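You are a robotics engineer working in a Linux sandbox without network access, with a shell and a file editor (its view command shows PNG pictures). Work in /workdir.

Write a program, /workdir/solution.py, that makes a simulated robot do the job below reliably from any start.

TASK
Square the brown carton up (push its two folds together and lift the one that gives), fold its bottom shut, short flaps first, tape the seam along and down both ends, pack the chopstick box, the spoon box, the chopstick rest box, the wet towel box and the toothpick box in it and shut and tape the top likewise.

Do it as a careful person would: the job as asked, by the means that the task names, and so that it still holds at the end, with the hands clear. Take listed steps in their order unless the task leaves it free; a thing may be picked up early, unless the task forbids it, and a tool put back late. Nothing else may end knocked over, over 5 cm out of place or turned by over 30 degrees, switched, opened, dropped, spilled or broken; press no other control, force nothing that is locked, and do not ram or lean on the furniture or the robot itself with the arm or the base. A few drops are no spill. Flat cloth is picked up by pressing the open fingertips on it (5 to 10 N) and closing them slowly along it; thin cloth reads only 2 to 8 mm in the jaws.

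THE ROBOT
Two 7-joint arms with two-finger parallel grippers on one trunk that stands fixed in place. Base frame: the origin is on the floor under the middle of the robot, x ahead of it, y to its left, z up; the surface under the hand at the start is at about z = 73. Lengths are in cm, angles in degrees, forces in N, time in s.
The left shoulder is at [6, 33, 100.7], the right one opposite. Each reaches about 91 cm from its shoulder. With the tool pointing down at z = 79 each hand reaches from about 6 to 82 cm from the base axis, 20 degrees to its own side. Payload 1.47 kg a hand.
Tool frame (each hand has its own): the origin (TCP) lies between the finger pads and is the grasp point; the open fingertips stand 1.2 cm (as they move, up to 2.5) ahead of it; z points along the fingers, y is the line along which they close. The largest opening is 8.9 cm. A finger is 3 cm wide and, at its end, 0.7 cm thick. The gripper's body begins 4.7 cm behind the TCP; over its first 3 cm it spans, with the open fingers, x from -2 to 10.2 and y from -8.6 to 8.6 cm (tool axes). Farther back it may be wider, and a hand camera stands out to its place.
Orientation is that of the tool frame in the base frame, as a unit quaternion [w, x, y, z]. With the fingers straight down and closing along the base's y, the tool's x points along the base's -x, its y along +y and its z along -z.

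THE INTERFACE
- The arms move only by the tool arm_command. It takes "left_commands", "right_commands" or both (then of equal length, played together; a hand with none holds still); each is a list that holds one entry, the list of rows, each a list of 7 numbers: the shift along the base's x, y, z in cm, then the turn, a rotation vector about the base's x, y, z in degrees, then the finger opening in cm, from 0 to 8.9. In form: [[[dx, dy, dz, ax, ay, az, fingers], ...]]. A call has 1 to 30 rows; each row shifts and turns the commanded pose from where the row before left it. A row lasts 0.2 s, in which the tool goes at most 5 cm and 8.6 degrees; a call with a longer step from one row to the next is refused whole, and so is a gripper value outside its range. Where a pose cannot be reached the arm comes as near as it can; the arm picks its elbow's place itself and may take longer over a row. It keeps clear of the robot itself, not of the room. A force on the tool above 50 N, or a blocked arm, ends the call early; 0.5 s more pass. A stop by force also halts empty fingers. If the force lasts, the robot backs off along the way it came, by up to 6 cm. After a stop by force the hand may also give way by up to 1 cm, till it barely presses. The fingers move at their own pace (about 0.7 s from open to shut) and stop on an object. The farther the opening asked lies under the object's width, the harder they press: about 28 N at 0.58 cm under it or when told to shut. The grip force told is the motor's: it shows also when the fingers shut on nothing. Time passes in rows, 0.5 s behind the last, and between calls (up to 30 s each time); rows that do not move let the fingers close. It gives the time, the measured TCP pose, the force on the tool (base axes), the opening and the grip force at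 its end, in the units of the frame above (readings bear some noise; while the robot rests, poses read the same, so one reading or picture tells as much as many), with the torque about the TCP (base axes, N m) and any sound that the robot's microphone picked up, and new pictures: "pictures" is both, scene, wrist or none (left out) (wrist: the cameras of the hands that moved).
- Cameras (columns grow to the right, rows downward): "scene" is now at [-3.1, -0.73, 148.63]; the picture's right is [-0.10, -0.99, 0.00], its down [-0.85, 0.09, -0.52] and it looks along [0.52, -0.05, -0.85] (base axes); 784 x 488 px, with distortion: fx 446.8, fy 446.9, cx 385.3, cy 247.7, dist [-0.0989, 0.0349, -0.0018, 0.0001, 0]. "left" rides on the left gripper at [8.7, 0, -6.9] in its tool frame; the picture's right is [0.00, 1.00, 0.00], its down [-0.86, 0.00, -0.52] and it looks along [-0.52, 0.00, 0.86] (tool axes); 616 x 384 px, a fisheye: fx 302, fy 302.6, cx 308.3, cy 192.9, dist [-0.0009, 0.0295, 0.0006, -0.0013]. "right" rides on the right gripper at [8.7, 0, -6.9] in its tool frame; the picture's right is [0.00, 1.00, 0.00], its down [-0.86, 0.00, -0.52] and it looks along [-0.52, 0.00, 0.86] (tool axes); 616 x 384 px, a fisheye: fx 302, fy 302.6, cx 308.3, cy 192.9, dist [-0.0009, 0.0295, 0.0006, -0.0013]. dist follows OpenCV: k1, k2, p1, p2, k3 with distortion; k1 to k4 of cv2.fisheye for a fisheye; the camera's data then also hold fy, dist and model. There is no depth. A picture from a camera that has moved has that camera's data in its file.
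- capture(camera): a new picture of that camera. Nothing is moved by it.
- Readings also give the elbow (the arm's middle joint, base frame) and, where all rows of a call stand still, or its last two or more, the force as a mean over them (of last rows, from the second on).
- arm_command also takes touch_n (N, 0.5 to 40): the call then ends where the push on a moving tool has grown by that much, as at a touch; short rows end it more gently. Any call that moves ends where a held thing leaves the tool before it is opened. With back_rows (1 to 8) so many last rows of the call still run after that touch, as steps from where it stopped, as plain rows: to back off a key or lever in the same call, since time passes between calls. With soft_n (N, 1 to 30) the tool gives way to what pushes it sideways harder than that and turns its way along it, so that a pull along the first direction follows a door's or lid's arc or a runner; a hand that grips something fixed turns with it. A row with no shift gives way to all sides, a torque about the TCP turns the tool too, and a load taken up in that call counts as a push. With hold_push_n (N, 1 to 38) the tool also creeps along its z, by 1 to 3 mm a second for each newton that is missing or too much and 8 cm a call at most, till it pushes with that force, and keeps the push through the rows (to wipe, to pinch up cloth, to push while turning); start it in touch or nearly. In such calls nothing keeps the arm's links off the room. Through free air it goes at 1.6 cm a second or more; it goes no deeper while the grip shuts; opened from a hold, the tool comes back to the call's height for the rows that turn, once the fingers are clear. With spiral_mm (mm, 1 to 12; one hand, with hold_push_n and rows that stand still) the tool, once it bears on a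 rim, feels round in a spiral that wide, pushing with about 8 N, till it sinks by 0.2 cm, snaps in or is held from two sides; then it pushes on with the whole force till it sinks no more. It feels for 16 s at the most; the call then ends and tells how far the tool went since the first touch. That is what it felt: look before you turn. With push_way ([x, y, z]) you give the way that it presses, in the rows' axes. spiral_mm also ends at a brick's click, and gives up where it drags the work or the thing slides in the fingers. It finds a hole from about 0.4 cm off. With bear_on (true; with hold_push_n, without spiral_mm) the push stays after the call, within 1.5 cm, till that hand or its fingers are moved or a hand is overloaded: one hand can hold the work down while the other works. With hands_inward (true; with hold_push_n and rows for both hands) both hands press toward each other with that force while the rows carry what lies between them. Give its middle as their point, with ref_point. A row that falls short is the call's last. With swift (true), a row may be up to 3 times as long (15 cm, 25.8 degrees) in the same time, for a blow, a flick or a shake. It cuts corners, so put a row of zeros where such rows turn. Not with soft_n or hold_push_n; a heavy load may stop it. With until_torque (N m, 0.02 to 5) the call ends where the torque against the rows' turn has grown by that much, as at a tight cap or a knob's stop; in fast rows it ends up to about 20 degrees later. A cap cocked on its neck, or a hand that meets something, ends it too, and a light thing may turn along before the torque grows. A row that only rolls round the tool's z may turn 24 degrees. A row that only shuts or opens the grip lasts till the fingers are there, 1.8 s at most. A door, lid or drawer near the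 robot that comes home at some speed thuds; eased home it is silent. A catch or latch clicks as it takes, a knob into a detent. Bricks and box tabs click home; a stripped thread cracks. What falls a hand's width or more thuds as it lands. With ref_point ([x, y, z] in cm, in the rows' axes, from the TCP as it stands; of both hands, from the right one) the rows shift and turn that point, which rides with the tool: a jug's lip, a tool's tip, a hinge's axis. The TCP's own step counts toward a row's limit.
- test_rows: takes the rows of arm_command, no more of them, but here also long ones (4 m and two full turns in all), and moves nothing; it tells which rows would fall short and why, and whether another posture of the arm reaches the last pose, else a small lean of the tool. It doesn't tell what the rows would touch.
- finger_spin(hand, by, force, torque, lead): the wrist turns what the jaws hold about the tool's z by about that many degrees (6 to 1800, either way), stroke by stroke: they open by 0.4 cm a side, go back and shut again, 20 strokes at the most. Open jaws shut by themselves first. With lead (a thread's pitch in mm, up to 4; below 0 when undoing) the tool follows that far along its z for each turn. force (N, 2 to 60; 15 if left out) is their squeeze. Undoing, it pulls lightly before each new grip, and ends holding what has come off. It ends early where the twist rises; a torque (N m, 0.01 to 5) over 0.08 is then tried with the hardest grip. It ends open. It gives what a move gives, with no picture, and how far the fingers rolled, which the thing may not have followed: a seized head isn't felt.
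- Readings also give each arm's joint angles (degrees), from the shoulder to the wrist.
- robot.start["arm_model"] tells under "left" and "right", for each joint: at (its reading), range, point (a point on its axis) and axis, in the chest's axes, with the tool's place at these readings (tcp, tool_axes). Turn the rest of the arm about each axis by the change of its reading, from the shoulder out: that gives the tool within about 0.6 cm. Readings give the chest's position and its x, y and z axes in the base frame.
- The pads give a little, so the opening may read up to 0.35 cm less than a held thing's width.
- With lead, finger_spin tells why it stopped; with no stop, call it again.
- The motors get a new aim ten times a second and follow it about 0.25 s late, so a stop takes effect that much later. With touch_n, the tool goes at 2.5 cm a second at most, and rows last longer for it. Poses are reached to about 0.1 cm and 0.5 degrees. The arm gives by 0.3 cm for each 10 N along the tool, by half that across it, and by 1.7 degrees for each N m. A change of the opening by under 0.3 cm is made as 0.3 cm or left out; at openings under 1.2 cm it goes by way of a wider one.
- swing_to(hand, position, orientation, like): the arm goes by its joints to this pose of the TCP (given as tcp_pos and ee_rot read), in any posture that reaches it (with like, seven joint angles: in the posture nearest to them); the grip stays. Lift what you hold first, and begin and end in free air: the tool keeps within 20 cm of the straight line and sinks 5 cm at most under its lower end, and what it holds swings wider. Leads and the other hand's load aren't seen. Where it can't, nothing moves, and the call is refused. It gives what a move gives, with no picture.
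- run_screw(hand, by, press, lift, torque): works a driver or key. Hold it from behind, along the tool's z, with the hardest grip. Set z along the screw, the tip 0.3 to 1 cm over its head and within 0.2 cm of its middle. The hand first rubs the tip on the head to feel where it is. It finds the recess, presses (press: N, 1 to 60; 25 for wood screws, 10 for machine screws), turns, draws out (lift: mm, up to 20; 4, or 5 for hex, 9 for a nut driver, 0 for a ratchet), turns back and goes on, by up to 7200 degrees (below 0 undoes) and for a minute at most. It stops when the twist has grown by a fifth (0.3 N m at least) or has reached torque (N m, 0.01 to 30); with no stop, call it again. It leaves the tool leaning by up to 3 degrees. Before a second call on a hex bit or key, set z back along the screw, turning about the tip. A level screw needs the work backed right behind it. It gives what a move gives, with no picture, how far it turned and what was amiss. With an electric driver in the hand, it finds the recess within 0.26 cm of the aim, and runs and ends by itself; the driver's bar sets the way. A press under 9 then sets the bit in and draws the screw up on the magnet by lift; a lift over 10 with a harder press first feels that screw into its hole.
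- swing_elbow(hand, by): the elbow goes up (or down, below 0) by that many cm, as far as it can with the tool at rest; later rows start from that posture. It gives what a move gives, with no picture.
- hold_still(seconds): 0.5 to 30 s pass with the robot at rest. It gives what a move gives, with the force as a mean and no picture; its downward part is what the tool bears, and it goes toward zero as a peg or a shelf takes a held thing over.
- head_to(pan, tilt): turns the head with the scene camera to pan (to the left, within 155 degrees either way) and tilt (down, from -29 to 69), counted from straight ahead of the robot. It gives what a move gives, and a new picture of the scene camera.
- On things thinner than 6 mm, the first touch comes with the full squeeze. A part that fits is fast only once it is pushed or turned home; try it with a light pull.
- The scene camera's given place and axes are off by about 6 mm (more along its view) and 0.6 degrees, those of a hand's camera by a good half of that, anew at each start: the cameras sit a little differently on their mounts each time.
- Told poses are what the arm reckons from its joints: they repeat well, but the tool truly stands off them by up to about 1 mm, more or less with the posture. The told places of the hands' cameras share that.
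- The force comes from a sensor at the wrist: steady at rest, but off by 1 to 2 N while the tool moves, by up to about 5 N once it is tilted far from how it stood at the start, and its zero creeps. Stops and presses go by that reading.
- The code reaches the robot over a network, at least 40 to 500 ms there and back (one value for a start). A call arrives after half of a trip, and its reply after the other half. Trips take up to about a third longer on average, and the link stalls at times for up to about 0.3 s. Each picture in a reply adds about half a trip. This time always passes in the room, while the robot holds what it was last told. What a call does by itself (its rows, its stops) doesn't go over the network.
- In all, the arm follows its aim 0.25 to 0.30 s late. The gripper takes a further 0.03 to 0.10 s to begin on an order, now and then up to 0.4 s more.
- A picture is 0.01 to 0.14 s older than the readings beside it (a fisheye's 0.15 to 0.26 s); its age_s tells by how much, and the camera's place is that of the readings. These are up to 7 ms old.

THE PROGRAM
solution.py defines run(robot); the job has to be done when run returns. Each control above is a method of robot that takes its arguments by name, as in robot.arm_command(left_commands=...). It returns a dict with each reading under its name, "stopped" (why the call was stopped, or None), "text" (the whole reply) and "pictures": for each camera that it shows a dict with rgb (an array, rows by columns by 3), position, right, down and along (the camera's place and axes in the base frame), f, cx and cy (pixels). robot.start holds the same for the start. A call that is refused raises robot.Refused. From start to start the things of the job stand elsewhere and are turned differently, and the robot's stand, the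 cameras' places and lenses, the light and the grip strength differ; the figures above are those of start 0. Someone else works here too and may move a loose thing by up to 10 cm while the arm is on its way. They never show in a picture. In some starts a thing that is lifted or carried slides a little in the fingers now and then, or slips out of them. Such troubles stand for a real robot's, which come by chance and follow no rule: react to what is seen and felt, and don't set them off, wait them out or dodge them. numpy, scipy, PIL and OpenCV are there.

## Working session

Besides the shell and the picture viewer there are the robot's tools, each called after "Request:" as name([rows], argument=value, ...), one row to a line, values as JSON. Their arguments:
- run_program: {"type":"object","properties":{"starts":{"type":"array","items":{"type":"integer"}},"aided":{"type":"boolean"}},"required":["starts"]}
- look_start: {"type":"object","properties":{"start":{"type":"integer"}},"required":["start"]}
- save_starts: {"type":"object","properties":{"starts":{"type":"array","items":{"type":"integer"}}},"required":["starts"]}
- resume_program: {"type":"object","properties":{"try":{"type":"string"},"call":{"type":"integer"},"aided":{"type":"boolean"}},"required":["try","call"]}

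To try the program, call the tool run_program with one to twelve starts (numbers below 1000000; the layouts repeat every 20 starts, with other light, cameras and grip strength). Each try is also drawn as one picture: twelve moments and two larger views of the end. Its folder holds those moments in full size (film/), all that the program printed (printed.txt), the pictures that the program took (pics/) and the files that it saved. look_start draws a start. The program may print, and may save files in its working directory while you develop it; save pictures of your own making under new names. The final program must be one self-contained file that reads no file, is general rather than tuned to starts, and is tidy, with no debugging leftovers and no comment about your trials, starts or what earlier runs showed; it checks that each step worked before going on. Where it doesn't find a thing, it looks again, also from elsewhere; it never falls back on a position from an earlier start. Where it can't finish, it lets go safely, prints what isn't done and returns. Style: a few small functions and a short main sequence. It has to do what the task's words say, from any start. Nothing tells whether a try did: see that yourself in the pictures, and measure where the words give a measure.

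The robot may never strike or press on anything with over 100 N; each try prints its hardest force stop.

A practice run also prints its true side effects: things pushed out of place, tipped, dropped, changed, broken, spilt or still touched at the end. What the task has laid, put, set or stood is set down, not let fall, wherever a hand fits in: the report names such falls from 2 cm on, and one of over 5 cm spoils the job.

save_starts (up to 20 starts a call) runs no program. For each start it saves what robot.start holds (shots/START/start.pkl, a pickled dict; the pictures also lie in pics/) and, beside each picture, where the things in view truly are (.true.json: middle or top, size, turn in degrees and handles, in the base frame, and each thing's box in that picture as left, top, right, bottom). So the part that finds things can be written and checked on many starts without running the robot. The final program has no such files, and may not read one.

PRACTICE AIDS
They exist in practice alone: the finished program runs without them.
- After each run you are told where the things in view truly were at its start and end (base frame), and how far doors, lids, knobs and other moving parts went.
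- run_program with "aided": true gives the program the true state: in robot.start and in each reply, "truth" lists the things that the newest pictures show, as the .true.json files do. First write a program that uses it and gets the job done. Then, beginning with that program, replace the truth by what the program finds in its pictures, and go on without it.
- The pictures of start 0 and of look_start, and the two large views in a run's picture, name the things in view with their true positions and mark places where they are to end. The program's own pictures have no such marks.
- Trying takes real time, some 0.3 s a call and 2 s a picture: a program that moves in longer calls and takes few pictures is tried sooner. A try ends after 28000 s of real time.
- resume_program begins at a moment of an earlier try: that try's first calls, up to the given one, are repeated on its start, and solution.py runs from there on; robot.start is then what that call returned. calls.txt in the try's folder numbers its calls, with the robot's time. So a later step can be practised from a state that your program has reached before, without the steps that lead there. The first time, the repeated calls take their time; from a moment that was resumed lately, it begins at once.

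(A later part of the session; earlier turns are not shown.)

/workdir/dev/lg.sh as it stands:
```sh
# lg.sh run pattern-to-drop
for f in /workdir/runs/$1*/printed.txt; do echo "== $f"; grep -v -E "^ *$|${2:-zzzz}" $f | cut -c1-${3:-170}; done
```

Request:
run_program(starts=[43,44,45,46,50,52,54,55,57,41,53,59])

```text
start 43: the program ran to its end; ended at 837 s after 453 calls; force stops 0; side effects: none; picture: runs/040_start43/film.png
truly, at the start (base frame, cm): brown carton middle [48.9, 5.4, 74.0], turned -89.0 degrees; chopstick box middle [50.2, -46.1, 75.3], turned 1.0 degrees; brown carton inside top [44.5, 5.4, 82.6], turned -89.0 degrees; spoon box middle [37.3, 28.3, 75.6], turned -87.0 degrees; chopstick rest box middle [45.3, 27.9, 75.3], turned -92.0 degrees; wet towel box middle [54.6, 37.0, 75.6], turned 97.0 degrees; toothpick box middle [64.3, 28.9, 75.4], turned 99.0 degrees; brown carton back wall middle [49.2, -11.6, 75.0], turned to 178.0 degrees (shut 90.0, open 0.0); brown carton back bottom flap middle [39.8, -11.7, 75.0], turned to 0.0 degrees (shut 90.0, open 0.0); teal prep board middle [49.6, -4.1, 73.4], turned -89.0 degrees; brown carton back top flap middle [58.6, -11.4, 75.0], turned to 0.0 degrees (shut 90.0, open 0.0); brown carton front bottom flap middle [39.6, 5.3, 74.0], turned to 0.0 degrees (shut 90.0, open 0.0); brown carton left wall middle [48.9, 8.9, 74.7], turned to 2.0 degrees (shut 90.0, open 0.0); brown carton left bottom flap middle [39.9, 8.8, 74.7], turned to 0.0 degrees (shut 90.0, open 0.0); brown carton front top flap middle [58.3, 5.6, 74.0], turned to 0.0 degrees (shut 90.0, open 0.0); brown carton left top flap middle [57.9, 9.1, 74.7], turned to 0.0 degrees (shut 90.0, open 0.0)
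truly, at the end (base frame, cm): brown carton middle [45.5, -0.5, 87.4], turned -92.0 degrees; chopstick box middle [50.2, -46.1, 75.3], turned 1.0 degrees; brown carton inside top [54.1, -0.8, 91.9], turned -92.0 degrees; spoon box middle [37.3, 28.3, 75.6], turned -87.0 degrees; chopstick rest box middle [45.3, 27.9, 75.3], turned -92.0 degrees; wet towel box middle [54.6, 37.0, 75.6], turned 97.0 degrees; toothpick box middle [64.3, 29.0, 75.4], turned 99.0 degrees; brown carton front bottom flap middle [48.9, -0.6, 95.2], turned to 52.2 degrees (shut 90.0, open 0.0); brown carton right bottom flap middle [53.8, -8.7, 92.3], turned to 87.5 degrees (shut 90.0, open 0.0); brown carton left bottom flap middle [54.5, 7.0, 92.3], turned to 87.5 degrees (shut 90.0, open 0.0); brown carton right wall middle [53.6, -13.0, 87.4], turned to 90.0 degrees (shut 90.0, open 0.0); brown carton left wall middle [54.7, 11.3, 87.4], turned to 90.0 degrees (shut 90.0, open 0.0)
truly, parts that move: brown carton back wall turns from 90 (shut) to 0 (open) degrees: 178 at the start, 45 to 178 on the way, 90 at the end; brown carton back bottom flap turns from 90 (shut) to 0 (open) degrees: 0 at the start, 0 to 90.3 on the way, 86.2 at the end; brown carton back top flap turns from 90 (shut) to 0 (open) degrees: 0 at the start, 0 to 5.3 on the way, 2.5 at the end; brown carton front bottom flap turns from 90 (shut) to 0 (open) degrees: 0 at the start, -1.5 to 90.3 on the way, 52.2 at the end; brown carton left wall turns from 90 (shut) to 0 (open) degrees: 2 at the start, 2 to 135 on the way, 90 at the end; brown carton left bottom flap turns from 90 (shut) to 0 (open) degrees: 0 at the start, 0 to 97.4 on the way, 87.5 at the end; brown carton front top flap turns from 90 (shut) to 0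 (open) degrees: 0 at the start, -1.9 to 3.1 on the way, -1.7 at the end; brown carton left top flap turns from 90 (shut) to 0 (open) degrees: 0 at the start, 0 to 0 on the way, 0 at the end

start 44: the program ran to its end; ended at 1127 s after 490 calls; force stops 0; side effects: none; picture: runs/040_start44/film.png
truly, at the start (base frame, cm): brown carton middle [43.2, 5.5, 74.0], turned -90.0 degrees; chopstick box middle [45.6, -46.4, 75.3], turned 6.0 degrees; brown carton inside top [38.8, 5.5, 82.6], turned -90.0 degrees; spoon box middle [31.1, 26.9, 75.6], turned 97.0 degrees; chopstick rest box middle [45.0, 27.1, 75.3], turned 90.0 degrees; wet towel box middle [48.6, 38.3, 75.6], turned 9.0 degrees; toothpick box middle [62.2, 33.0, 75.3], turned 132.0 degrees; brown carton back wall middle [43.2, -11.5, 75.0], turned to 178.0 degrees (shut 90.0, open 0.0); brown carton back top flap middle [52.6, -11.6, 75.0], turned to 0.0 degrees (shut 90.0, open 0.0); teal prep board middle [43.7, -4.0, 73.4], turned -90.0 degrees; brown carton back bottom flap middle [33.8, -11.5, 75.0], turned to 0.0 degrees (shut 90.0, open 0.0); brown carton front top flap middle [52.6, 5.4, 74.0], turned to 0.0 degrees (shut 90.0, open 0.0); brown carton left wall middle [43.2, 9.0, 74.7], turned to 2.0 degrees (shut 90.0, open 0.0); brown carton left top flap middle [52.2, 8.9, 74.7], turned to 0.0 degrees (shut 90.0, open 0.0); brown carton front bottom flap middle [33.8, 5.5, 74.0], turned to 0.0 degrees (shut 90.0, open 0.0); brown carton left bottom flap middle [34.2, 9.0, 74.7], turned to 0.0 degrees (shut 90.0, open 0.0)
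truly, at the end (base frame, cm): brown carton middle [59.9, -0.3, 79.0], turned -90.0 degrees; brown carton right top flap middle [51.2, -8.2, 83.7], turned to 90.0 degrees (shut 90.0, open 0.0); brown carton left top flap middle [51.3, 7.6, 83.7], turned to 90.0 degrees (shut 90.0, open 0.0); brown carton back top flap middle [46.8, -0.3, 84.1], turned to 90.3 degrees (shut 90.0, open 0.0); brown carton right wall middle [51.1, -12.5, 79.0], turned to 89.8 degrees (shut 90.0, open 0.0)
truly, parts that move: brown carton back wall turns from 90 (shut) to 0 (open) degrees: 178 at the start, 45 to 178 on the way, 90.2 at the end; brown carton back top flap turns from 90 (shut) to 0 (open) degrees: 0 at the start, -1.4 to 90.3 on the way, 90.3 at the end; brown carton back bottom flap turns from 90 (shut) to 0 (open) degrees: 0 at the start, 0 to 90.3 on the way, 90 at the end; brown carton front top flap turns from 90 (shut) to 0 (open) degrees: 0 at the start, -2.2 to 90.3 on the way, 90.3 at the end; brown carton left wall turns from 90 (shut) to 0 (open) degrees: 2 at the start, 2 to 135 on the way, 89.8 at the end; brown carton left top flap turns from 90 (shut) to 0 (open) degrees: 0 at the start, 0 to 97.1 on the way, 90 at the end; brown carton front bottom flap turns from 90 (shut) to 0 (open) degrees: 0 at the start, -1.5 to 90.3 on the way, 90 at the end; brown carton left bottom flap turns from 90 (shut) to 0 (open) degrees: 0 at the start, 0 to 97 on the way, 89.7 at the end

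start 45: the program ran to its end; ended at 1144 s after 542 calls; force stops 0; side effects: none; picture: runs/040_start45/film.png
truly, at the start (base frame, cm): brown carton middle [44.4, 13.0, 74.0], turned -89.0 degrees; chopstick box middle [49.6, -40.1, 75.3], turned 171.0 degrees; brown carton inside top [39.9, 12.9, 82.6], turned -89.0 degrees; spoon box middle [32.6, 35.7, 75.6], turned -87.0 degrees; chopstick rest box middle [41.5, 42.2, 75.3], turned -94.0 degrees; wet towel box middle [48.6, 36.0, 75.6], turned -88.0 degrees; toothpick box middle [57.7, 40.7, 75.4], turned 3.0 degrees; brown carton back wall middle [44.8, -4.0, 75.0], turned to 178.0 degrees (shut 90.0, open 0.0); brown carton back top flap middle [54.1, -3.8, 75.0], turned to 0.0 degrees (shut 90.0, open 0.0); teal prep board middle [45.1, 3.5, 73.4], turned -89.0 degrees; brown carton back bottom flap middle [35.4, -4.2, 75.0], turned to 0.0 degrees (shut 90.0, open 0.0); brown carton front top flap middle [53.8, 13.2, 74.0], turned to 0.0 degrees (shut 90.0, open 0.0); brown carton left wall middle [44.3, 16.5, 74.7], turned to 2.0 degrees (shut 90.0, open 0.0); brown carton left top flap middle [53.3, 16.7, 74.7], turned to 0.0 degrees (shut 90.0, open 0.0); brown carton front bottom flap middle [35.0, 12.8, 74.0], turned to 0.0 degrees (shut 90.0, open 0.0); brown carton left bottom flap middle [35.3, 16.3, 74.7], turned to 0.0 degrees (shut 90.0, open 0.0)
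truly, at the end (base frame, cm): brown carton middle [62.5, -0.4, 79.0], turned -89.0 degrees; chopstick box middle [49.5, -39.4, 75.3], turned 175.0 degrees; brown carton inside top [53.9, -0.6, 74.6], turned -89.0 degrees; spoon box middle [32.6, 35.7, 75.6], turned -87.0 degrees; chopstick rest box middle [41.5, 42.2, 75.3], turned -94.0 degrees; wet towel box middle [48.6, 36.0, 75.6], turned -88.0 degrees; toothpick box middle [57.7, 40.7, 75.4], turned 3.0 degrees; brown carton right top flap middle [54.1, -12.7, 88.0], turned to 0.5 degrees (shut 90.0, open 0.0); brown carton back top flap middle [45.3, -0.8, 88.4], turned to 1.2 degrees (shut 90.0, open 0.0); brown carton left top flap middle [53.6, 11.5, 88.0], turned to 1.4 degrees (shut 90.0, open 0.0)
truly, parts that move: brown carton back wall turns from 90 (shut) to 0 (open) degrees: 178 at the start, 45 to 178 on the way, 90.1 at the end; brown carton back top flap turns from 90 (shut) to 0 (open) degrees: 0 at the start, -0.9 to 5.7 on the way, 1.2 at the end; brown carton back bottom flap turns from 90 (shut) to 0 (open) degrees: 0 at the start, 0 to 90.3 on the way, 90 at the end; brown carton front top flap turns from 90 (shut) to 0 (open) degrees: 0 at the start, -1.9 to 4.4 on the way, -1.5 at the end; brown carton left wall turns from 90 (shut) to 0 (open) degrees: 2 at the start, 2 to 135 on the way, 89.9 at the end; brown carton left top flap turns from 90 (shut) to 0 (open) degrees: 0 at the start, 0 to 3.4 on the way, 1.4 at the end; brown carton front bottom flap turns from 90 (shut) to 0 (open) degrees: 0 at the start, -1.5 to 90.3 on the way, 90.1 at the end; brown carton left bottom flap turns from 90 (shut) to 0 (open) degrees: 0 at the start, 0 to 96.1 on the way, 89.8 at the end

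start 46: the program ran to its end; ended at 1031 s after 498 calls; force stops 0; side effects: none; picture: runs/040_start46/film.png
truly, at the start (base frame, cm): brown carton middle [49.4, 21.0, 74.0], turned -90.0 degrees; chopstick box middle [58.1, -32.1, 75.3], turned 169.0 degrees; brown carton inside top [44.9, 21.0, 82.6], turned -90.0 degrees; spoon box middle [34.9, 48.2, 75.6], turned 82.0 degrees; chopstick rest box middle [46.6, 51.3, 75.3], turned -176.0 degrees; wet towel box middle [66.3, 50.3, 75.6], turned 169.0 degrees; toothpick box middle [64.2, 39.1, 75.4], turned -149.0 degrees; brown carton back wall middle [49.3, 4.0, 75.0], turned to 178.0 degrees (shut 90.0, open 0.0); brown carton back bottom flap middle [39.9, 4.1, 75.0], turned to 0.0 degrees (shut 90.0, open 0.0); brown carton back top flap middle [58.7, 4.0, 75.0], turned to 0.0 degrees (shut 90.0, open 0.0); teal prep board middle [49.8, 11.5, 73.4], turned -90.0 degrees; red tape gun middle [49.5, -18.0, 76.7], turned 0.0 degrees; brown carton front bottom flap middle [40.0, 21.1, 74.0], turned to 0.0 degrees (shut 90.0, open 0.0); brown carton left wall middle [49.4, 24.5, 74.7], turned to 2.0 degrees (shut 90.0, open 0.0); brown carton left bottom flap middle [40.4, 24.6, 74.7], turned to 0.0 degrees (shut 90.0, open 0.0); brown carton front top flap middle [58.8, 21.0, 74.0], turned to 0.0 degrees (shut 90.0, open 0.0)
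truly, at the end (base frame, cm): brown carton middle [62.6, 6.5, 79.0], turned -85.0 degrees; brown carton left top flap middle [53.2, 13.5, 83.7], turned to 90.0 degrees (shut 90.0, open 0.0); brown carton back top flap middle [49.6, 5.3, 84.1], turned to 90.3 degrees (shut 90.0, open 0.0); brown carton left wall middle [52.8, 17.8, 79.0], turned to 89.9 degrees (shut 90.0, open 0.0)
truly, parts that move: brown carton back wall turns from 90 (shut) to 0 (open) degrees: 178 at the start, 45 to 178 on the way, 90.1 at the end; brown carton back bottom flap turns from 90 (shut) to 0 (open) degrees: 0 at the start, 0 to 90.3 on the way, 90 at the end; brown carton back top flap turns from 90 (shut) to 0 (open) degrees: 0 at the start, -1.5 to 90.3 on the way, 90.3 at the end; brown carton front bottom flap turns from 90 (shut) to 0 (open) degrees: 0 at the start, -0.1 to 90.3 on the way, 90 at the end; brown carton left wall turns from 90 (shut) to 0 (open) degrees: 2 at the start, 2 to 135 on the way, 89.9 at the end; brown carton left bottom flap turns from 90 (shut) to 0 (open) degrees: 0 at the start, 0 to 97.2 on the way, 89.7 at the end; brown carton front top flap turns from 90 (shut) to 0 (open) degrees: 0 at the start, -2.3 to 90.3 on the way, 90.3 at the end; brown carton right wall turns from 90 (shut) to 0 (open) degrees: 2 at the start, 2 to 94.2 on the way, 89.9 at the end

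start 50: the program ran to its end; ended at 1214 s after 494 calls; force stops 0; side effects: none; picture: runs/040_start50/film.png
truly, at the start (base frame, cm): brown carton middle [44.3, 5.5, 74.0], turned -91.0 degrees; chopstick box middle [40.9, -50.4, 75.2], turned -6.0 degrees; brown carton inside top [39.9, 5.6, 82.6], turned -91.0 degrees; spoon box middle [30.3, 33.4, 75.6], turned 89.0 degrees; chopstick rest box middle [39.3, 31.6, 75.3], turned -91.0 degrees; wet towel box middle [48.9, 32.6, 75.6], turned -92.0 degrees; toothpick box middle [59.3, 33.8, 75.4], turned -118.0 degrees; brown carton back wall middle [44.1, -11.4, 75.0], turned to 178.0 degrees (shut 90.0, open 0.0); teal prep board middle [44.7, -4.0, 73.4], turned -91.0 degrees; brown carton back top flap middle [53.4, -11.6, 75.0], turned to 0.0 degrees (shut 90.0, open 0.0); brown carton back bottom flap middle [34.7, -11.3, 75.0], turned to 0.0 degrees (shut 90.0, open 0.0); brown carton front top flap middle [53.7, 5.4, 74.0], turned to 0.0 degrees (shut 90.0, open 0.0); brown carton left wall middle [44.4, 9.0, 74.7], turned to 2.0 degrees (shut 90.0, open 0.0); brown carton left top flap middle [53.4, 8.9, 74.7], turned to 0.0 degrees (shut 90.0, open 0.0); brown carton front bottom flap middle [34.9, 5.7, 74.0], turned to 0.0 degrees (shut 90.0, open 0.0); brown carton left bottom flap middle [35.4, 9.2, 74.7], turned to 0.0 degrees (shut 90.0, open 0.0)
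truly, at the end (base frame, cm): brown carton middle [61.0, -0.1, 79.0], turned -91.0 degrees; brown carton right top flap middle [52.2, -7.9, 83.7], turned to 90.0 degrees (shut 90.0, open 0.0); brown carton left top flap middle [52.3, 7.9, 83.7], turned to 90.0 degrees (shut 90.0, open 0.0); brown carton back top flap middle [47.9, 0.0, 84.1], turned to 90.3 degrees (shut 90.0, open 0.0)
truly, parts that move: brown carton back wall turns from 90 (shut) to 0 (open) degrees: 178 at the start, 45 to 178 on the way, 90.1 at the end; brown carton back top flap turns from 90 (shut) to 0 (open) degrees: 0 at the start, -1.6 to 90.3 on the way, 90.3 at the end; brown carton back bottom flap turns from 90 (shut) to 0 (open) degrees: 0 at the start, 0 to 90.3 on the way, 90 at the end; brown carton front top flap turns from 90 (shut) to 0 (open) degrees: 0 at the start, -2.7 to 90.3 on the way, 90.2 at the end; brown carton left wall turns from 90 (shut) to 0 (open) degrees: 2 at the start, 2 to 135 on the way, 89.9 at the end; brown carton left top flap turns from 90 (shut) to 0 (open) degrees: 0 at the start, 0 to 97.5 on the way, 90 at the end; brown carton front bottom flap turns from 90 (shut) to 0 (open) degrees: 0 at the start, -1.4 to 90.3 on the way, 90 at the end; brown carton left bottom flap turns from 90 (shut) to 0 (open) degrees: 0 at the start, 0 to 98.4 on the way, 89.7 at the end

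start 52: the program ran to its end; ended at 1155 s after 521 calls; force stops 0; side effects: none; picture: runs/040_start52/film.png
truly, at the start (base frame, cm): brown carton middle [44.9, 8.9, 74.0], turned -89.0 degrees; chopstick box middle [48.5, -42.9, 75.3], turned 1.0 degrees; brown carton inside top [40.4, 8.9, 82.6], turned -89.0 degrees; spoon box middle [33.3, 31.8, 75.6], turned -87.0 degrees; chopstick rest box middle [40.9, 34.6, 75.3], turned -83.0 degrees; wet towel box middle [49.3, 32.0, 75.6], turned -88.0 degrees; toothpick box middle [61.7, 34.5, 75.4], turned 172.0 degrees; brown carton back top flap middle [54.5, -7.9, 75.0], turned to 0.0 degrees (shut 90.0, open 0.0); brown carton back wall middle [45.1, -8.0, 75.0], turned to 178.0 degrees (shut 90.0, open 0.0); teal prep board middle [45.5, -0.5, 73.4], turned -89.0 degrees; brown carton front top flap middle [54.3, 9.1, 74.0], turned to 0.0 degrees (shut 90.0, open 0.0); brown carton left top flap middle [53.8, 12.6, 74.7], turned to 0.0 degrees (shut 90.0, open 0.0); brown carton back bottom flap middle [35.7, -8.1, 75.0], turned to 0.0 degrees (shut 90.0, open 0.0); carton leaflet middle [79.7, 0.9, 86.3], turned -89.0 degrees; brown carton left wall middle [44.9, 12.5, 74.7], turned to 2.0 degrees (shut 90.0, open 0.0); brown carton front bottom flap middle [35.5, 8.8, 74.0], turned to 0.0 degrees (shut 90.0, open 0.0)
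truly, at the end (base frame, cm): brown carton middle [62.6, -0.2, 79.0], turned -91.0 degrees; brown carton right top flap middle [53.9, -8.0, 83.7], turned to 90.0 degrees (shut 90.0, open 0.0); brown carton left top flap middle [54.0, 7.7, 83.7], turned to 90.0 degrees (shut 90.0, open 0.0); brown carton back top flap middle [49.6, -0.2, 84.1], turned to 90.3 degrees (shut 90.0, open 0.0)
truly, parts that move: brown carton back top flap turns from 90 (shut) to 0 (open) degrees: 0 at the start, -1.7 to 90.3 on the way, 90.3 at the end; brown carton back wall turns from 90 (shut) to 0 (open) degrees: 178 at the start, 45 to 178 on the way, 90.2 at the end; brown carton front top flap turns from 90 (shut) to 0 (open) degrees: 0 at the start, -2.7 to 90.3 on the way, 90.3 at the end; brown carton left top flap turns from 90 (shut) to 0 (open) degrees: 0 at the start, 0 to 97.7 on the way, 90 at the end; brown carton back bottom flap turns from 90 (shut) to 0 (open) degrees: 0 at the start, 0 to 90.3 on the way, 90 at the end; brown carton left wall turns from 90 (shut) to 0 (open) degrees: 2 at the start, 2 to 135 on the way, 89.8 at the end; brown carton front bottom flap turns from 90 (shut) to 0 (open) degrees: 0 at the start, -1.2 to 90.3 on the way, 90 at the end; brown carton right wall turns from 90 (shut) to 0 (open) degrees: 2 at the start, 2 to 93.6 on the way, 89.8 at the end

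start 54: the program ran to its end; ended at 1138 s after 552 calls; force stops 0; side effects: none; picture: runs/040_start54/film.png
truly, at the start (base frame, cm): brown carton middle [48.9, 21.1, 74.0], turned -89.0 degrees; chopstick box middle [59.1, -34.8, 75.2], turned 176.0 degrees; brown carton inside top [44.4, 21.0, 82.6], turned -89.0 degrees; spoon box middle [37.1, 43.8, 75.6], turned -87.0 degrees; chopstick rest box middle [45.1, 43.5, 75.3], turned -92.0 degrees; wet towel box middle [53.1, 44.2, 75.6], turned -88.0 degrees; toothpick box middle [61.9, 37.0, 75.4], turned -17.0 degrees; brown carton back wall middle [49.3, 4.1, 75.0], turned to 178.0 degrees (shut 90.0, open 0.0); brown carton back bottom flap middle [39.9, 3.9, 75.0], turned to 0.0 degrees (shut 90.0, open 0.0); brown carton back top flap middle [58.6, 4.3, 75.0], turned to 0.0 degrees (shut 90.0, open 0.0); red tape gun middle [50.1, -17.9, 76.7], turned 1.0 degrees; brown carton left wall middle [48.8, 24.6, 74.7], turned to 2.0 degrees (shut 90.0, open 0.0); teal prep board middle [49.6, 11.6, 73.4], turned -89.0 degrees; brown carton left bottom flap middle [39.8, 24.4, 74.7], turned to 0.0 degrees (shut 90.0, open 0.0); brown carton left top flap middle [57.8, 24.8, 74.7], turned to 0.0 degrees (shut 90.0, open 0.0); brown carton front bottom flap middle [39.5, 20.8, 74.0], turned to 0.0 degrees (shut 90.0, open 0.0)
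truly, at the end (base frame, cm): brown carton middle [62.4, 6.4, 79.0], turned -84.0 degrees; brown carton left top flap middle [52.9, 13.2, 83.7], turned to 90.0 degrees (shut 90.0, open 0.0); brown carton back top flap middle [49.4, 4.9, 84.1], turned to 90.3 degrees (shut 90.0, open 0.0); brown carton left wall middle [52.4, 17.5, 79.0], turned to 89.8 degrees (shut 90.0, open 0.0)
truly, parts that move: brown carton back wall turns from 90 (shut) to 0 (open) degrees: 178 at the start, 45 to 178 on the way, 90.2 at the end; brown carton back bottom flap turns from 90 (shut) to 0 (open) degrees: 0 at the start, 0 to 90.3 on the way, 90 at the end; brown carton back top flap turns from 90 (shut) to 0 (open) degrees: 0 at the start, -1.8 to 90.3 on the way, 90.3 at the end; brown carton left wall turns from 90 (shut) to 0 (open) degrees: 2 at the start, 2 to 135 on the way, 89.8 at the end; brown carton left bottom flap turns from 90 (shut) to 0 (open) degrees: 0 at the start, 0 to 97.5 on the way, 89.7 at the end; brown carton left top flap turns from 90 (shut) to 0 (open) degrees: 0 at the start, 0 to 97.3 on the way, 90 at the end; brown carton front bottom flap turns from 90 (shut) to 0 (open) degrees: 0 at the start, -0.6 to 90.3 on the way, 90 at the end; brown carton right wall turns from 90 (shut) to 0 (open) degrees: 2 at the start, 2 to 93.5 on the way, 89.8 at the end

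start 55: the program ran to its end; ended at 1055 s after 504 calls; force stops 0; side effects: none; picture: runs/040_start55/film.png
truly, at the start (base frame, cm): brown carton middle [49.1, 14.0, 74.0], turned -90.0 degrees; chopstick box middle [49.2, -37.5, 75.3], turned 0.0 degrees; brown carton inside top [44.7, 14.1, 82.6], turned -90.0 degrees; spoon box middle [35.2, 39.2, 75.6], turned 92.0 degrees; chopstick rest box middle [46.0, 36.6, 75.3], turned -93.0 degrees; wet towel box middle [56.1, 44.5, 75.6], turned -47.0 degrees; toothpick box middle [62.2, 30.7, 75.4], turned -127.0 degrees; brown carton back wall middle [49.0, -2.9, 75.0], turned to 178.0 degrees (shut 90.0, open 0.0); brown carton back bottom flap middle [39.6, -2.9, 75.0], turned to 0.0 degrees (shut 90.0, open 0.0); teal prep board middle [49.5, 4.5, 73.4], turned -90.0 degrees; brown carton back top flap middle [58.4, -3.0, 75.0], turned to 0.0 degrees (shut 90.0, open 0.0); brown carton front bottom flap middle [39.7, 14.1, 74.0], turned to 0.0 degrees (shut 90.0, open 0.0); brown carton left wall middle [49.1, 17.6, 74.7], turned to 2.0 degrees (shut 90.0, open 0.0); brown carton left bottom flap middle [40.1, 17.6, 74.7], turned to 0.0 degrees (shut 90.0, open 0.0); brown carton front top flap middle [58.5, 14.0, 74.0], turned to 0.0 degrees (shut 90.0, open 0.0); red tape gun middle [49.2, -24.9, 76.7], turned 0.0 degrees
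truly, at the end (base frame, cm): brown carton middle [62.9, -0.4, 79.0], turned -91.0 degrees; brown carton right top flap middle [54.0, -8.0, 83.7], turned to 90.0 degrees (shut 90.0, open 0.0); brown carton left top flap middle [54.4, 7.7, 83.7], turned to 90.0 degrees (shut 90.0, open 0.0); brown carton back top flap middle [49.8, -0.1, 84.1], turned to 90.3 degrees (shut 90.0, open 0.0)
truly, parts that move: brown carton back wall turns from 90 (shut) to 0 (open) degrees: 178 at the start, 45 to 178 on the way, 90.1 at the end; brown carton back bottom flap turns from 90 (shut) to 0 (open) degrees: 0 at the start, 0 to 90.3 on the way, 90 at the end; brown carton back top flap turns from 90 (shut) to 0 (open) degrees: 0 at the start, -0.1 to 90.3 on the way, 90.3 at the end; brown carton front bottom flap turns from 90 (shut) to 0 (open) degrees: 0 at the start, -0.6 to 90.3 on the way, 90 at the end; brown carton left wall turns from 90 (shut) to 0 (open) degrees: 2 at the start, 2 to 135 on the way, 89.9 at the end; brown carton left bottom flap turns from 90 (shut) to 0 (open) degrees: 0 at the start, 0 to 97.1 on the way, 89.7 at the end; brown carton front top flap turns from 90 (shut) to 0 (open) degrees: 0 at the start, -2.9 to 90.3 on the way, 90.3 at the end; brown carton right wall turns from 90 (shut) to 0 (open) degrees: 2 at the start, 2 to 93.6 on the way, 89.9 at the end

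start 57: the program ran to its end; ended at 1014 s after 484 calls; force stops 0; side effects: none; picture: runs/040_start57/film.png
truly, at the start (base frame, cm): brown carton middle [39.5, 13.5, 74.0], turned -90.0 degrees; chopstick box middle [40.0, -38.0, 75.3], turned 0.0 degrees; brown carton inside top [35.0, 13.5, 82.6], turned -90.0 degrees; spoon box middle [23.6, 41.2, 75.6], turned -90.0 degrees; chopstick rest box middle [36.2, 36.0, 75.3], turned -93.0 degrees; wet towel box middle [44.2, 36.5, 75.6], turned -89.0 degrees; toothpick box middle [56.7, 39.7, 75.4], turned 39.0 degrees; brown carton back top flap middle [48.9, -3.5, 75.0], turned to 0.0 degrees (shut 90.0, open 0.0); carton leaflet middle [73.4, 7.8, 86.3], turned -95.0 degrees; brown carton back wall middle [39.5, -3.5, 75.0], turned to 178.0 degrees (shut 90.0, open 0.0); brown carton front top flap middle [48.9, 13.5, 74.0], turned to 0.0 degrees (shut 90.0, open 0.0); teal prep board middle [40.0, 4.0, 73.4], turned -90.0 degrees; brown carton left top flap middle [48.5, 17.0, 74.7], turned to 0.0 degrees (shut 90.0, open 0.0); brown carton left wall middle [39.5, 17.0, 74.7], turned to 2.0 degrees (shut 90.0, open 0.0); brown carton back bottom flap middle [30.1, -3.5, 75.0], turned to 0.0 degrees (shut 90.0, open 0.0); brown carton front bottom flap middle [30.1, 13.5, 74.0], turned to 0.0 degrees (shut 90.0, open 0.0)
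truly, at the end (base frame, cm): brown carton middle [57.0, -0.2, 79.0], turned -90.0 degrees; brown carton right top flap middle [48.2, -8.0, 83.7], turned to 90.0 degrees (shut 90.0, open 0.0); brown carton left top flap middle [48.4, 7.7, 83.7], turned to 90.0 degrees (shut 90.0, open 0.0); brown carton back top flap middle [43.9, -0.2, 84.1], turned to 90.3 degrees (shut 90.0, open 0.0); brown carton right wall middle [48.2, -12.4, 79.0], turned to 89.8 degrees (shut 90.0, open 0.0); red tape gun middle [40.9, -25.3, 76.7], turned 1.0 degrees; brown carton left wall middle [48.4, 12.0, 79.0], turned to 89.8 degrees (shut 90.0, open 0.0)
truly, parts that move: brown carton back top flap turns from 90 (shut) to 0 (open) degrees: 0 at the start, -1.8 to 90.3 on the way, 90.3 at the end; brown carton back wall turns from 90 (shut) to 0 (open) degrees: 178 at the start, 45 to 178 on the way, 90.2 at the end; brown carton front top flap turns from 90 (shut) to 0 (open) degrees: 0 at the start, -2.6 to 90.3 on the way, 90.2 at the end; brown carton left top flap turns from 90 (shut) to 0 (open) degrees: 0 at the start, 0 to 98.2 on the way, 90 at the end; brown carton left wall turns from 90 (shut) to 0 (open) degrees: 2 at the start, 2 to 135 on the way, 89.8 at the end; brown carton back bottom flap turns from 90 (shut) to 0 (open) degrees: 0 at the start, 0 to 90.3 on the way, 90 at the end; brown carton front bottom flap turns from 90 (shut) to 0 (open) degrees: 0 at the start, -0.6 to 90.3 on the way, 90 at the end; brown carton right wall turns from 90 (shut) to 0 (open) degrees: 2 at the start, 2 to 93.6 on the way, 89.8 at the end

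start 41: the program ran to its end; ended at 408 s after 206 calls; force stops 0; side effects: none; picture: runs/040_start41/film.png
truly, at the start (base frame, cm): chopstick box middle [70.1, -44.4, 75.3], turned 146.0 degrees; brown carton inside top [61.0, 10.6, 82.6], turned -90.0 degrees; spoon box middle [54.4, 33.6, 75.6], turned -88.0 degrees; chopstick rest box middle [62.4, 33.1, 75.3], turned -93.0 degrees; wet towel box middle [70.4, 33.5, 75.6], turned -89.0 degrees; toothpick box middle [78.6, 37.1, 75.4], turned -168.0 degrees; brown carton back bottom flap middle [56.0, -6.4, 75.0], turned to 0.0 degrees (shut 90.0, open 0.0); brown carton right bottom flap middle [56.3, -9.9, 74.3], turned to -0.0 degrees (shut 90.0, open 0.0); brown carton front bottom flap middle [56.1, 10.6, 74.0], turned to 0.0 degrees (shut 90.0, open 0.0); brown carton back wall middle [65.3, -6.4, 75.0], turned to 178.0 degrees (shut 90.0, open 0.0); brown carton left bottom flap middle [56.5, 14.1, 74.7], turned to 0.0 degrees (shut 90.0, open 0.0); teal prep board middle [65.9, 1.0, 73.4], turned -90.0 degrees; brown carton left wall middle [65.5, 14.1, 74.7], turned to 2.0 degrees (shut 90.0, open 0.0); brown carton back top flap middle [74.7, -6.5, 75.0], turned to 0.0 degrees (shut 90.0, open 0.0); red tape gun middle [65.5, -28.4, 76.7], turned 0.0 degrees; brown carton front top flap middle [74.9, 10.5, 74.0], turned to 0.0 degrees (shut 90.0, open 0.0)
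truly, at the end (base frame, cm): brown carton middle [66.2, 14.3, 74.0], turned -91.0 degrees; chopstick box middle [70.1, -44.4, 75.3], turned 146.0 degrees; brown carton inside top [61.8, 14.3, 82.6], turned -91.0 degrees; spoon box middle [54.3, 34.3, 75.6], turned -87.0 degrees; chopstick rest box middle [62.4, 33.1, 75.3], turned -93.0 degrees; wet towel box middle [70.4, 33.8, 75.6], turned -90.0 degrees; toothpick box middle [78.6, 37.1, 75.4], turned -168.0 degrees
truly, parts that move: brown carton back bottom flap turns from 90 (shut) to 0 (open) degrees: 0 at the start, 0 to 0.1 on the way, 0.1 at the end; brown carton right bottom flap turns from 90 (shut) to 0 (open) degrees: -0 at the start, -0 to -0 on the way, -0 at the end; brown carton front bottom flap turns from 90 (shut) to 0 (open) degrees: 0 at the start, 0 to 0.5 on the way, 0.4 at the end; brown carton back wall turns from 90 (shut) to 0 (open) degrees: 178 at the start, 74 to 178 on the way, 143.5 at the end; brown carton left bottom flap turns from 90 (shut) to 0 (open) degrees: 0 at the start, 0 to 4.5 on the way, 1.4 at the end; brown carton left wall turns from 90 (shut) to 0 (open) degrees: 2 at the start, 2 to 106 on the way, 36.5 at the end; brown carton back top flap turns from 90 (shut) to 0 (open) degrees: 0 at the start, 0 to 0.1 on the way, 0.1 at the end; brown carton front top flap turns from 90 (shut) to 0 (open) degrees: 0 at the start, 0 to 0.1 on the way, 0.1 at the end

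start 53: the program ran to its end; ended at 1003 s after 496 calls; force stops 0; side effects: none; picture: runs/040_start53/film.png
truly, at the start (base frame, cm): brown carton middle [44.8, -2.4, 74.0], turned -91.0 degrees; chopstick box middle [38.2, -56.0, 75.3], turned -15.0 degrees; brown carton inside top [40.3, -2.3, 82.6], turned -91.0 degrees; spoon box middle [33.7, 20.8, 75.6], turned -89.0 degrees; chopstick rest box middle [42.5, 16.8, 75.3], turned 97.0 degrees; wet towel box middle [49.7, 20.6, 75.6], turned -90.0 degrees; toothpick box middle [58.8, 13.8, 75.4], turned 36.0 degrees; brown carton back wall middle [44.6, -19.3, 75.0], turned to 178.0 degrees (shut 90.0, open 0.0); brown carton back bottom flap middle [35.2, -19.2, 75.0], turned to 0.0 degrees (shut 90.0, open 0.0); brown carton back top flap middle [53.9, -19.5, 75.0], turned to 0.0 degrees (shut 90.0, open 0.0); teal prep board middle [45.2, -11.9, 73.4], turned -91.0 degrees; brown carton front bottom flap middle [35.4, -2.2, 74.0], turned to 0.0 degrees (shut 90.0, open 0.0); red tape gun middle [44.6, -41.3, 76.7], turned -1.0 degrees; brown carton left wall middle [44.8, 1.2, 74.7], turned to 2.0 degrees (shut 90.0, open 0.0); brown carton left bottom flap middle [35.8, 1.3, 74.7], turned to 0.0 degrees (shut 90.0, open 0.0); brown carton front top flap middle [54.1, -2.5, 74.0], turned to 0.0 degrees (shut 90.0, open 0.0)
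truly, at the end (base frame, cm): brown carton middle [61.9, -9.7, 79.0], turned -99.0 degrees; brown carton right top flap middle [52.0, -16.0, 83.7], turned to 90.0 degrees (shut 90.0, open 0.0); brown carton back top flap middle [49.0, -7.6, 84.1], turned to 90.3 degrees (shut 90.0, open 0.0); brown carton right wall middle [51.3, -20.3, 79.0], turned to 89.8 degrees (shut 90.0, open 0.0); brown carton front top flap middle [57.6, -9.0, 84.1], turned to 90.3 degrees (shut 90.0, open 0.0); brown carton back wall middle [44.7, -6.9, 79.0], turned to 90.2 degrees (shut 90.0, open 0.0)
truly, parts that move: brown carton back wall turns from 90 (shut) to 0 (open) degrees: 178 at the start, 45 to 178 on the way, 90.2 at the end; brown carton back bottom flap turns from 90 (shut) to 0 (open) degrees: 0 at the start, 0 to 90.3 on the way, 90 at the end; brown carton back top flap turns from 90 (shut) to 0 (open) degrees: 0 at the start, -1.5 to 90.3 on the way, 90.3 at the end; brown carton front bottom flap turns from 90 (shut) to 0 (open) degrees: 0 at the start, -1.4 to 90.3 on the way, 90 at the end; brown carton left wall turns from 90 (shut) to 0 (open) degrees: 2 at the start, 2 to 135 on the way, 89.8 at the end; brown carton left bottom flap turns from 90 (shut) to 0 (open) degrees: 0 at the start, 0 to 96.2 on the way, 89.7 at the end; brown carton front top flap turns from 90 (shut) to 0 (open) degrees: 0 at the start, -2.9 to 90.3 on the way, 90.3 at the end; brown carton right wall turns from 90 (shut) to 0 (open) degrees: 2 at the start, 2 to 93.6 on the way, 89.8 at the end

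start 59: the program ran to its end; ended at 1089 s after 516 calls; force stops 0; side effects: none; picture: runs/040_start59/film.png
truly, at the start (base frame, cm): brown carton middle [40.1, -3.6, 74.0], turned -90.0 degrees; chopstick box middle [50.4, -51.6, 75.3], turned -10.0 degrees; brown carton inside top [35.6, -3.6, 82.6], turned -90.0 degrees; spoon box middle [28.7, 21.8, 75.6], turned -88.0 degrees; chopstick rest box middle [36.7, 21.3, 75.3], turned -93.0 degrees; wet towel box middle [44.7, 21.8, 75.6], turned -89.0 degrees; toothpick box middle [57.4, 15.8, 75.4], turned -79.0 degrees; brown carton back wall middle [40.0, -20.6, 75.0], turned to 178.0 degrees (shut 90.0, open 0.0); brown carton back top flap middle [49.4, -20.6, 75.0], turned to 0.0 degrees (shut 90.0, open 0.0); teal prep board middle [40.4, -10.7, 73.4], turned -90.0 degrees; brown carton front top flap middle [49.4, -3.7, 74.0], turned to 0.0 degrees (shut 90.0, open 0.0); brown carton back bottom flap middle [30.6, -20.5, 75.0], turned to 0.0 degrees (shut 90.0, open 0.0); brown carton left wall middle [40.1, -0.1, 74.7], turned to 2.0 degrees (shut 90.0, open 0.0); brown carton left top flap middle [49.1, -0.1, 74.7], turned to 0.0 degrees (shut 90.0, open 0.0); brown carton front bottom flap middle [30.7, -3.6, 74.0], turned to 0.0 degrees (shut 90.0, open 0.0); brown carton left bottom flap middle [31.1, 0.0, 74.7], turned to 0.0 degrees (shut 90.0, open 0.0)
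truly, at the end (base frame, cm): brown carton middle [57.2, -8.4, 79.0], turned -98.0 degrees; brown carton right top flap middle [47.5, -15.0, 83.7], turned to 90.0 degrees (shut 90.0, open 0.0); brown carton back top flap middle [44.3, -6.6, 84.1], turned to 90.3 degrees (shut 90.0, open 0.0); brown carton front top flap middle [53.0, -7.8, 84.1], turned to 90.3 degrees (shut 90.0, open 0.0); brown carton right wall middle [46.9, -19.3, 79.0], turned to 89.8 degrees (shut 90.0, open 0.0); brown carton back wall middle [40.0, -6.0, 79.0], turned to 90.2 degrees (shut 90.0, open 0.0); brown carton left top flap middle [49.8, 0.6, 83.7], turned to 90.0 degrees (shut 90.0, open 0.0)
truly, parts that move: brown carton back wall turns from 90 (shut) to 0 (open) degrees: 178 at the start, 45 to 178 on the way, 90.2 at the end; brown carton back top flap turns from 90 (shut) to 0 (open) degrees: 0 at the start, -1.4 to 90.3 on the way, 90.3 at the end; brown carton front top flap turns from 90 (shut) to 0 (open) degrees: 0 at the start, -3 to 90.3 on the way, 90.3 at the end; brown carton back bottom flap turns from 90 (shut) to 0 (open) degrees: 0 at the start, 0 to 90.3 on the way, 90 at the end; brown carton left wall turns from 90 (shut) to 0 (open) degrees: 2 at the start, 2 to 135 on the way, 89.8 at the end; brown carton left top flap turns from 90 (shut) to 0 (open) degrees: 0 at the start, 0 to 96.2 on the way, 90 at the end; brown carton front bottom flap turns from 90 (shut) to 0 (open) degrees: 0 at the start, -1.5 to 90.3 on the way, 90 at the end; brown carton left bottom flap turns from 90 (shut) to 0 (open) degrees: 0 at the start, 0 to 96.6 on the way, 89.7 at the end
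```

```bash
cd /workdir; grep -E '^[a-z_]+: |SHORT|Stopped|packed and taped|Error|REFUSED' runs/040_start*/printed.txt | grep -v -E ':(left|right)_' | cut -c6-190
```

```text
040_start41/printed.txt:square: stopped in row 23 (right hand): the arm was blocked; the commanded pose is now the measured one
040_start41/printed.txt:square: the carton is not where it was seen
040_start41/printed.txt:square: the carton is not where it was seen
040_start41/printed.txt:square: the carton is not where it was seen
040_start41/printed.txt:square: the carton is not where it was seen
040_start41/printed.txt:square: the carton is not where it was seen
040_start41/printed.txt:square: the carton is not where it was seen
040_start41/printed.txt:square: the carton is not where it was seen
040_start41/printed.txt:Stopped, as square failed 8 times. Not done: squaring the carton, standing it bottom up, folding the bottom, taping the bottom, laying it on its side, standing i
040_start43/printed.txt:seal: stopped in row 30 (right hand): the held thing left the tool; the commanded pose is now the measured one
040_start43/printed.txt:seal: something is in the way of the handle
040_start43/printed.txt:seal: something is in the way of the handle
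040_start43/printed.txt:seal: something is in the way of the handle
040_start43/printed.txt:seal: something is in the way of the handle
040_start43/printed.txt:seal: something is in the way of the handle
040_start43/printed.txt:seal: something is in the way of the handle
040_start43/printed.txt:seal: something is in the way of the handle
040_start43/printed.txt:Stopped, as seal failed 8 times. Not done: taping the bottom, laying it on its side, standing it upright, packing the chopstick box, packing the spoon box, packi
040_start44/printed.txt:The carton is packed and taped.
040_start45/printed.txt:pack: the chopstick box does not go in
040_start45/printed.txt:pack: the chopstick box does not go in
040_start45/printed.txt:pack: the chopstick box does not go in
040_start45/printed.txt:pack: the chopstick box does not go in
040_start45/printed.txt:pack: the chopstick box does not go in
040_start45/printed.txt:pack: the chopstick box does not go in
040_start45/printed.txt:pack: the chopstick box does not go in
040_start45/printed.txt:pack: the chopstick box does not go in
040_start45/printed.txt:Stopped, as pack failed 8 times. Not done: packing the chopstick box, packing the spoon box, packing the chopstick rest box, packing the wet towel box, packing t
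040_start46/printed.txt:The carton is packed and taped.
040_start50/printed.txt:The carton is packed and taped.
040_start52/printed.txt:pack: stopped in row 4 (right hand): the held thing left the tool; the commanded pose is now the measured one
040_start52/printed.txt:The carton is packed and taped.
040_start53/printed.txt:The carton is packed and taped.
040_start54/printed.txt:pack: the chopstick rest box is not in the jaws
040_start54/printed.txt:pack: stopped in row 14 (left hand): the held thing left the tool; the commanded pose is now the measured one
040_start54/printed.txt:The carton is packed and taped.
040_start55/printed.txt:The carton is packed and taped.
040_start57/printed.txt:The carton is packed and taped.
040_start59/printed.txt:The carton is packed and taped.
```

```bash
cd /workdir; sh dev/lg.sh 040_start41 'swing|find ' 200 | head -36; sh dev/lg.sh 040_start1x 2>/dev/null; echo; grep -E 'both|held|gap' runs/036_start21/printed.txt | head -12 | cut -c1-150
```

```text
== /workdir/runs/040_start41/printed.txt
    3 spot 0.93 on its back [ 61.5 -29.5  73.8] 0 truth None
   14 survey GUN [ 61.5 -30.3] 0.2 q 0.51 err None
   24 survey GUN [ 61.3 -29.8] -0.2 q 0.57 err None
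   24 mount [ 2.2 -0.9  0.9] r[ 62.2 -22.4 101.6]F[0 0 0]w8.9
   38 survey FLAT [65.3  1.9] -0.1 q 0.62 err None
   53 bare carton 0.0
   61 board left l[62.5 24.4 76.4]F[0 0 0]w0.0 r[ 62.4 -20.4  78. ]F[0 0 0]w0.0
   65 board right l[62.5 24.3 76.6]F[0 0 0]w0.0 r[ 62.4 -20.4  76.2]F[0 0 1]w0.0
   70 gap 42.93 l[62.5 24.6 76.6]F[0 1 0]w0.0 r[ 62.4 -18.4  76.5]F[0 0 0]w0.0
   72 both l[62.5 24.4 76.6]F[-1 12  1]w0.0 r[ 62.6 -18.3  76.5]F[ -1 -14   2]w0.0
   73 both l[62.5 24.4 76.7]F[-1 20  2]w0.0 r[ 62.7 -18.3  76.5]F[ -1 -22   4]w0.0
   75 both l[62.6 24.4 76.7]F[-2 24  4]w0.0 r[ 62.7 -18.2  76.5]F[ -2 -26   5]w0.0
   76 both l[62.6 24.3 76.7]F[-3 26  4]w0.0 r[ 62.7 -18.2  76.5]F[ -3 -28   5]w0.0
   80 both l[62.6 24.5 76.8]F[ 0 17  3]w0.0 r[ 62.8 -16.9  82.8]F[  0 -17   5]w0.0
   84 both l[62.7 25.7 77.3]F[-5 15 12]w0.0 r[62.7 -9.8 90.2]F[  1 -12   0]w0.0
   88 both l[62.4 24.8 76.6]F[0 0 0]w0.0 r[ 62.5 -17.9  80.3]F[0 0 0]w0.0
   98 both l[62.5 19.8 76.7]F[0 3 0]w0.0 r[62.4 -7.9 93. ]F[ 0 -2  0]w5.1
  102 STOP stopped in row 4 (right hand): the held thing left the tool; the commanded pose is now the
  110 STOP stopped in row 23 (right hand): the arm was blocked; the commanded pose is now the measure
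square: stopped in row 23 (right hand): the arm was blocked; the commanded pose is now the measured one
  112 STOP stopped in row 3 (right hand): the held thing left the tool; the commanded pose is now the
  134 survey FLAT [69.   1.9] 0.7 q 0.18 err None
  139 survey FLAT [64.4  1.5] -1.0 q 0.30 err None
  144 survey FLAT [69.1  1.9] 0.8 q 0.17 err None
  149 survey FLAT [64.3  1.5] -1.1 q 0.31 err None
  153 survey FLAT [69.2  1.9] 0.8 q 0.18 err None
square: the carton is not where it was seen
  177 survey FLAT [68.9  1.9] 0.5 q 0.16 err None
  182 survey FLAT [64.5  1.5] -1.0 q 0.30 err None
  186 survey FLAT [69.1  1.9] 0.5 q 0.16 err None
  190 survey FLAT [64.4  1.5] -1.1 q 0.29 err None
  195 survey FLAT [68.9  1.9] 0.4 q 0.16 err None
square: the carton is not where it was seen
  218 survey FLAT [68.8  1.9] 0.5 q 0.17 err None
  223 survey FLAT [64.4  1.4] -1.0 q 0.30 err None
== /workdir/runs/040_start1x*/printed.txt

   63 gap 42.89 l[62.6 24.6 76.4]F[0 1 0]w0.0 r[ 62.6 -18.2  76.4]F[ 0 -1  0]w0.0
   65 both l[62.6 24.6 76.5]F[-1 12  1]w0.0 r[ 62.6 -18.2  76.4]F[ -1 -14   2]w0.0
   66 both l[62.7 24.5 76.5]F[-2 20  3]w0.0 r[ 62.7 -18.2  76.4]F[ -1 -22   3]w0.0
   67 both l[62.7 24.5 76.5]F[-3 24  5]w0.0 r[ 62.7 -18.2  76.4]F[ -2 -26   4]w0.0
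   67 both l[62.7 24.5 76.5]F[-3 26  5]w0.0 r[ 62.7 -18.2  76.4]F[ -2 -29   5]w0.0
   71 both l[62.8 24.6 76.6]F[-2 18  4]w0.0 r[ 62.8 -16.8  82.8]F[  0 -16   4]w0.0
   76 both l[62.8 25.8 77.1]F[-5 16 12]w0.0 r[62.8 -9.7 90.2]F[  1 -12   0]w0.0
   79 both l[62.6 24.9 76.4]F[0 0 0]w0.0 r[ 62.4 -17.7  80.2]F[0 0 0]w0.0
   88 both l[62.6 19.9 76.6]F[0 1 0]w0.0 r[62.3 -7.8 92.8]F[ 0 -2  0]w5.1
   95 STOP stopped in row 9 (right hand): the held thing left the tool; the commanded pose is now the
   99 held l[62.6 37.8 98.5]F[0 0 0]w0.0 r[62.6  5.9 87.7]F[-5 -6 12]w5.1
  109 STOP stopped in row 3 (right hand): the held thing left the tool; the commanded pose is now the
```

```bash
cd /workdir; sh dev/lg.sh 040_start43 'both|squeeze|swing|board |press|find ' 170 | awk '$1+0>=235 {f=1} f' | head -44
```

```text
  235 spot 0.92 on its back [ 47.  -35.   73.8] 0 truth None
  243 survey HALF_SHUT [52.9 -0.6] 1.3 q 0.82 err None
  267 survey HALF_SHUT [53.3 -0.6] 1.1 q 0.75 err None
  276 survey GUN [ 46.  -35.2] 1.7 q 0.54 err None
  279 bare tape gun 0.0
  291 grip 26.8 l[53.2  6.9 94.4]F[ 0  0 19]w8.3 r[ 46.7 -35.1  76.8]F[-2 -1  4]w2.2
  307 slide [-2.   0.  -1.9] l[53.2  6.9 94.4]F[ 0  0 19]w8.3 r[ 53.8 -27.9 101.8]F[ 0 -3  4]w2.2
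  319 STOP stopped in row 30 (right hand): the held thing left the tool; the commanded pose is now th
seal: stopped in row 30 (right hand): the held thing left the tool; the commanded pose is now the measured one
  323 spot 0.6 on its back [ 56.  -21.   73.8] 104 truth None
  333 spot 0.74 on its back [ 55.  -21.   73.8] 100 truth None
  346 spot 0.79 on its back [ 55.  -21.   73.8] 104 truth None
  380 shifted 13.89 r[ 46.5 -35.3  89.7]F[-3  1 -1]w2.2
  386 spot 0.64 on its back [ 46.5 -40.   73.8] 8 truth None
  399 survey HALF_SHUT [52.4 -1.4] -1.8 q 0.76 err None
  424 survey HALF_SHUT [52.9 -1.5] -2.0 q 0.75 err None
  432 survey GUN [ 45.7 -40.1] 8.3 q 0.55 err None
  434 bare tape gun 0.0
seal: something is in the way of the handle
  440 STOP stopped in row 4 (left hand): the held thing left the tool; the commanded pose is now the 
  444 spot 0.64 on its back [ 46.5 -40.   73.8] 8 truth None
  460 survey HALF_SHUT [52.7 -1.4] -2.1 q 0.75 err None
  488 survey HALF_SHUT [53.  -1.5] -2.4 q 0.76 err None
  496 survey GUN [ 45.7 -40.2] 8.1 q 0.54 err None
  498 bare tape gun 0.0
seal: something is in the way of the handle
  504 spot 0.56 on its back [ 47.  -40.   73.8] 8 truth None
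  516 spot 0.8 on its back [ 46.  -40.   73.8] 8 truth None
  527 spot 0.79 on its back [ 46.  -40.   73.8] 8 truth None
  544 survey HALF_SHUT [52.9 -1.6] -2.6 q 0.76 err None
  567 survey HALF_SHUT [53.4 -1. ] -0.9 q 0.71 err None
  575 survey GUN [ 45.7 -40.2] 8.2 q 0.57 err None
  578 bare tape gun 0.0
seal: something is in the way of the handle
  586 spot 0.64 on its back [ 46.5 -40.   73.8] 8 truth None
  600 survey HALF_SHUT [53.3 -0.8] -0.9 q 0.76 err None
  630 survey HALF_SHUT [53.7 -0.9] -1.1 q 0.76 err None
  639 survey GUN [ 45.7 -40.2] 8.3 q 0.55 err None
  641 bare tape gun 0.0
seal: something is in the way of the handle
  649 spot 0.64 on its back [ 46.5 -40.   73.8] 8 truth None
  664 survey HALF_SHUT [53.5 -0.7] -1.3 q 0.75 err None
  692 survey HALF_SHUT [53.8 -0.9] -1.4 q 0.76 err None
  701 survey GUN [ 45.7 -40.2] 8.1 q 0.53 err None
```

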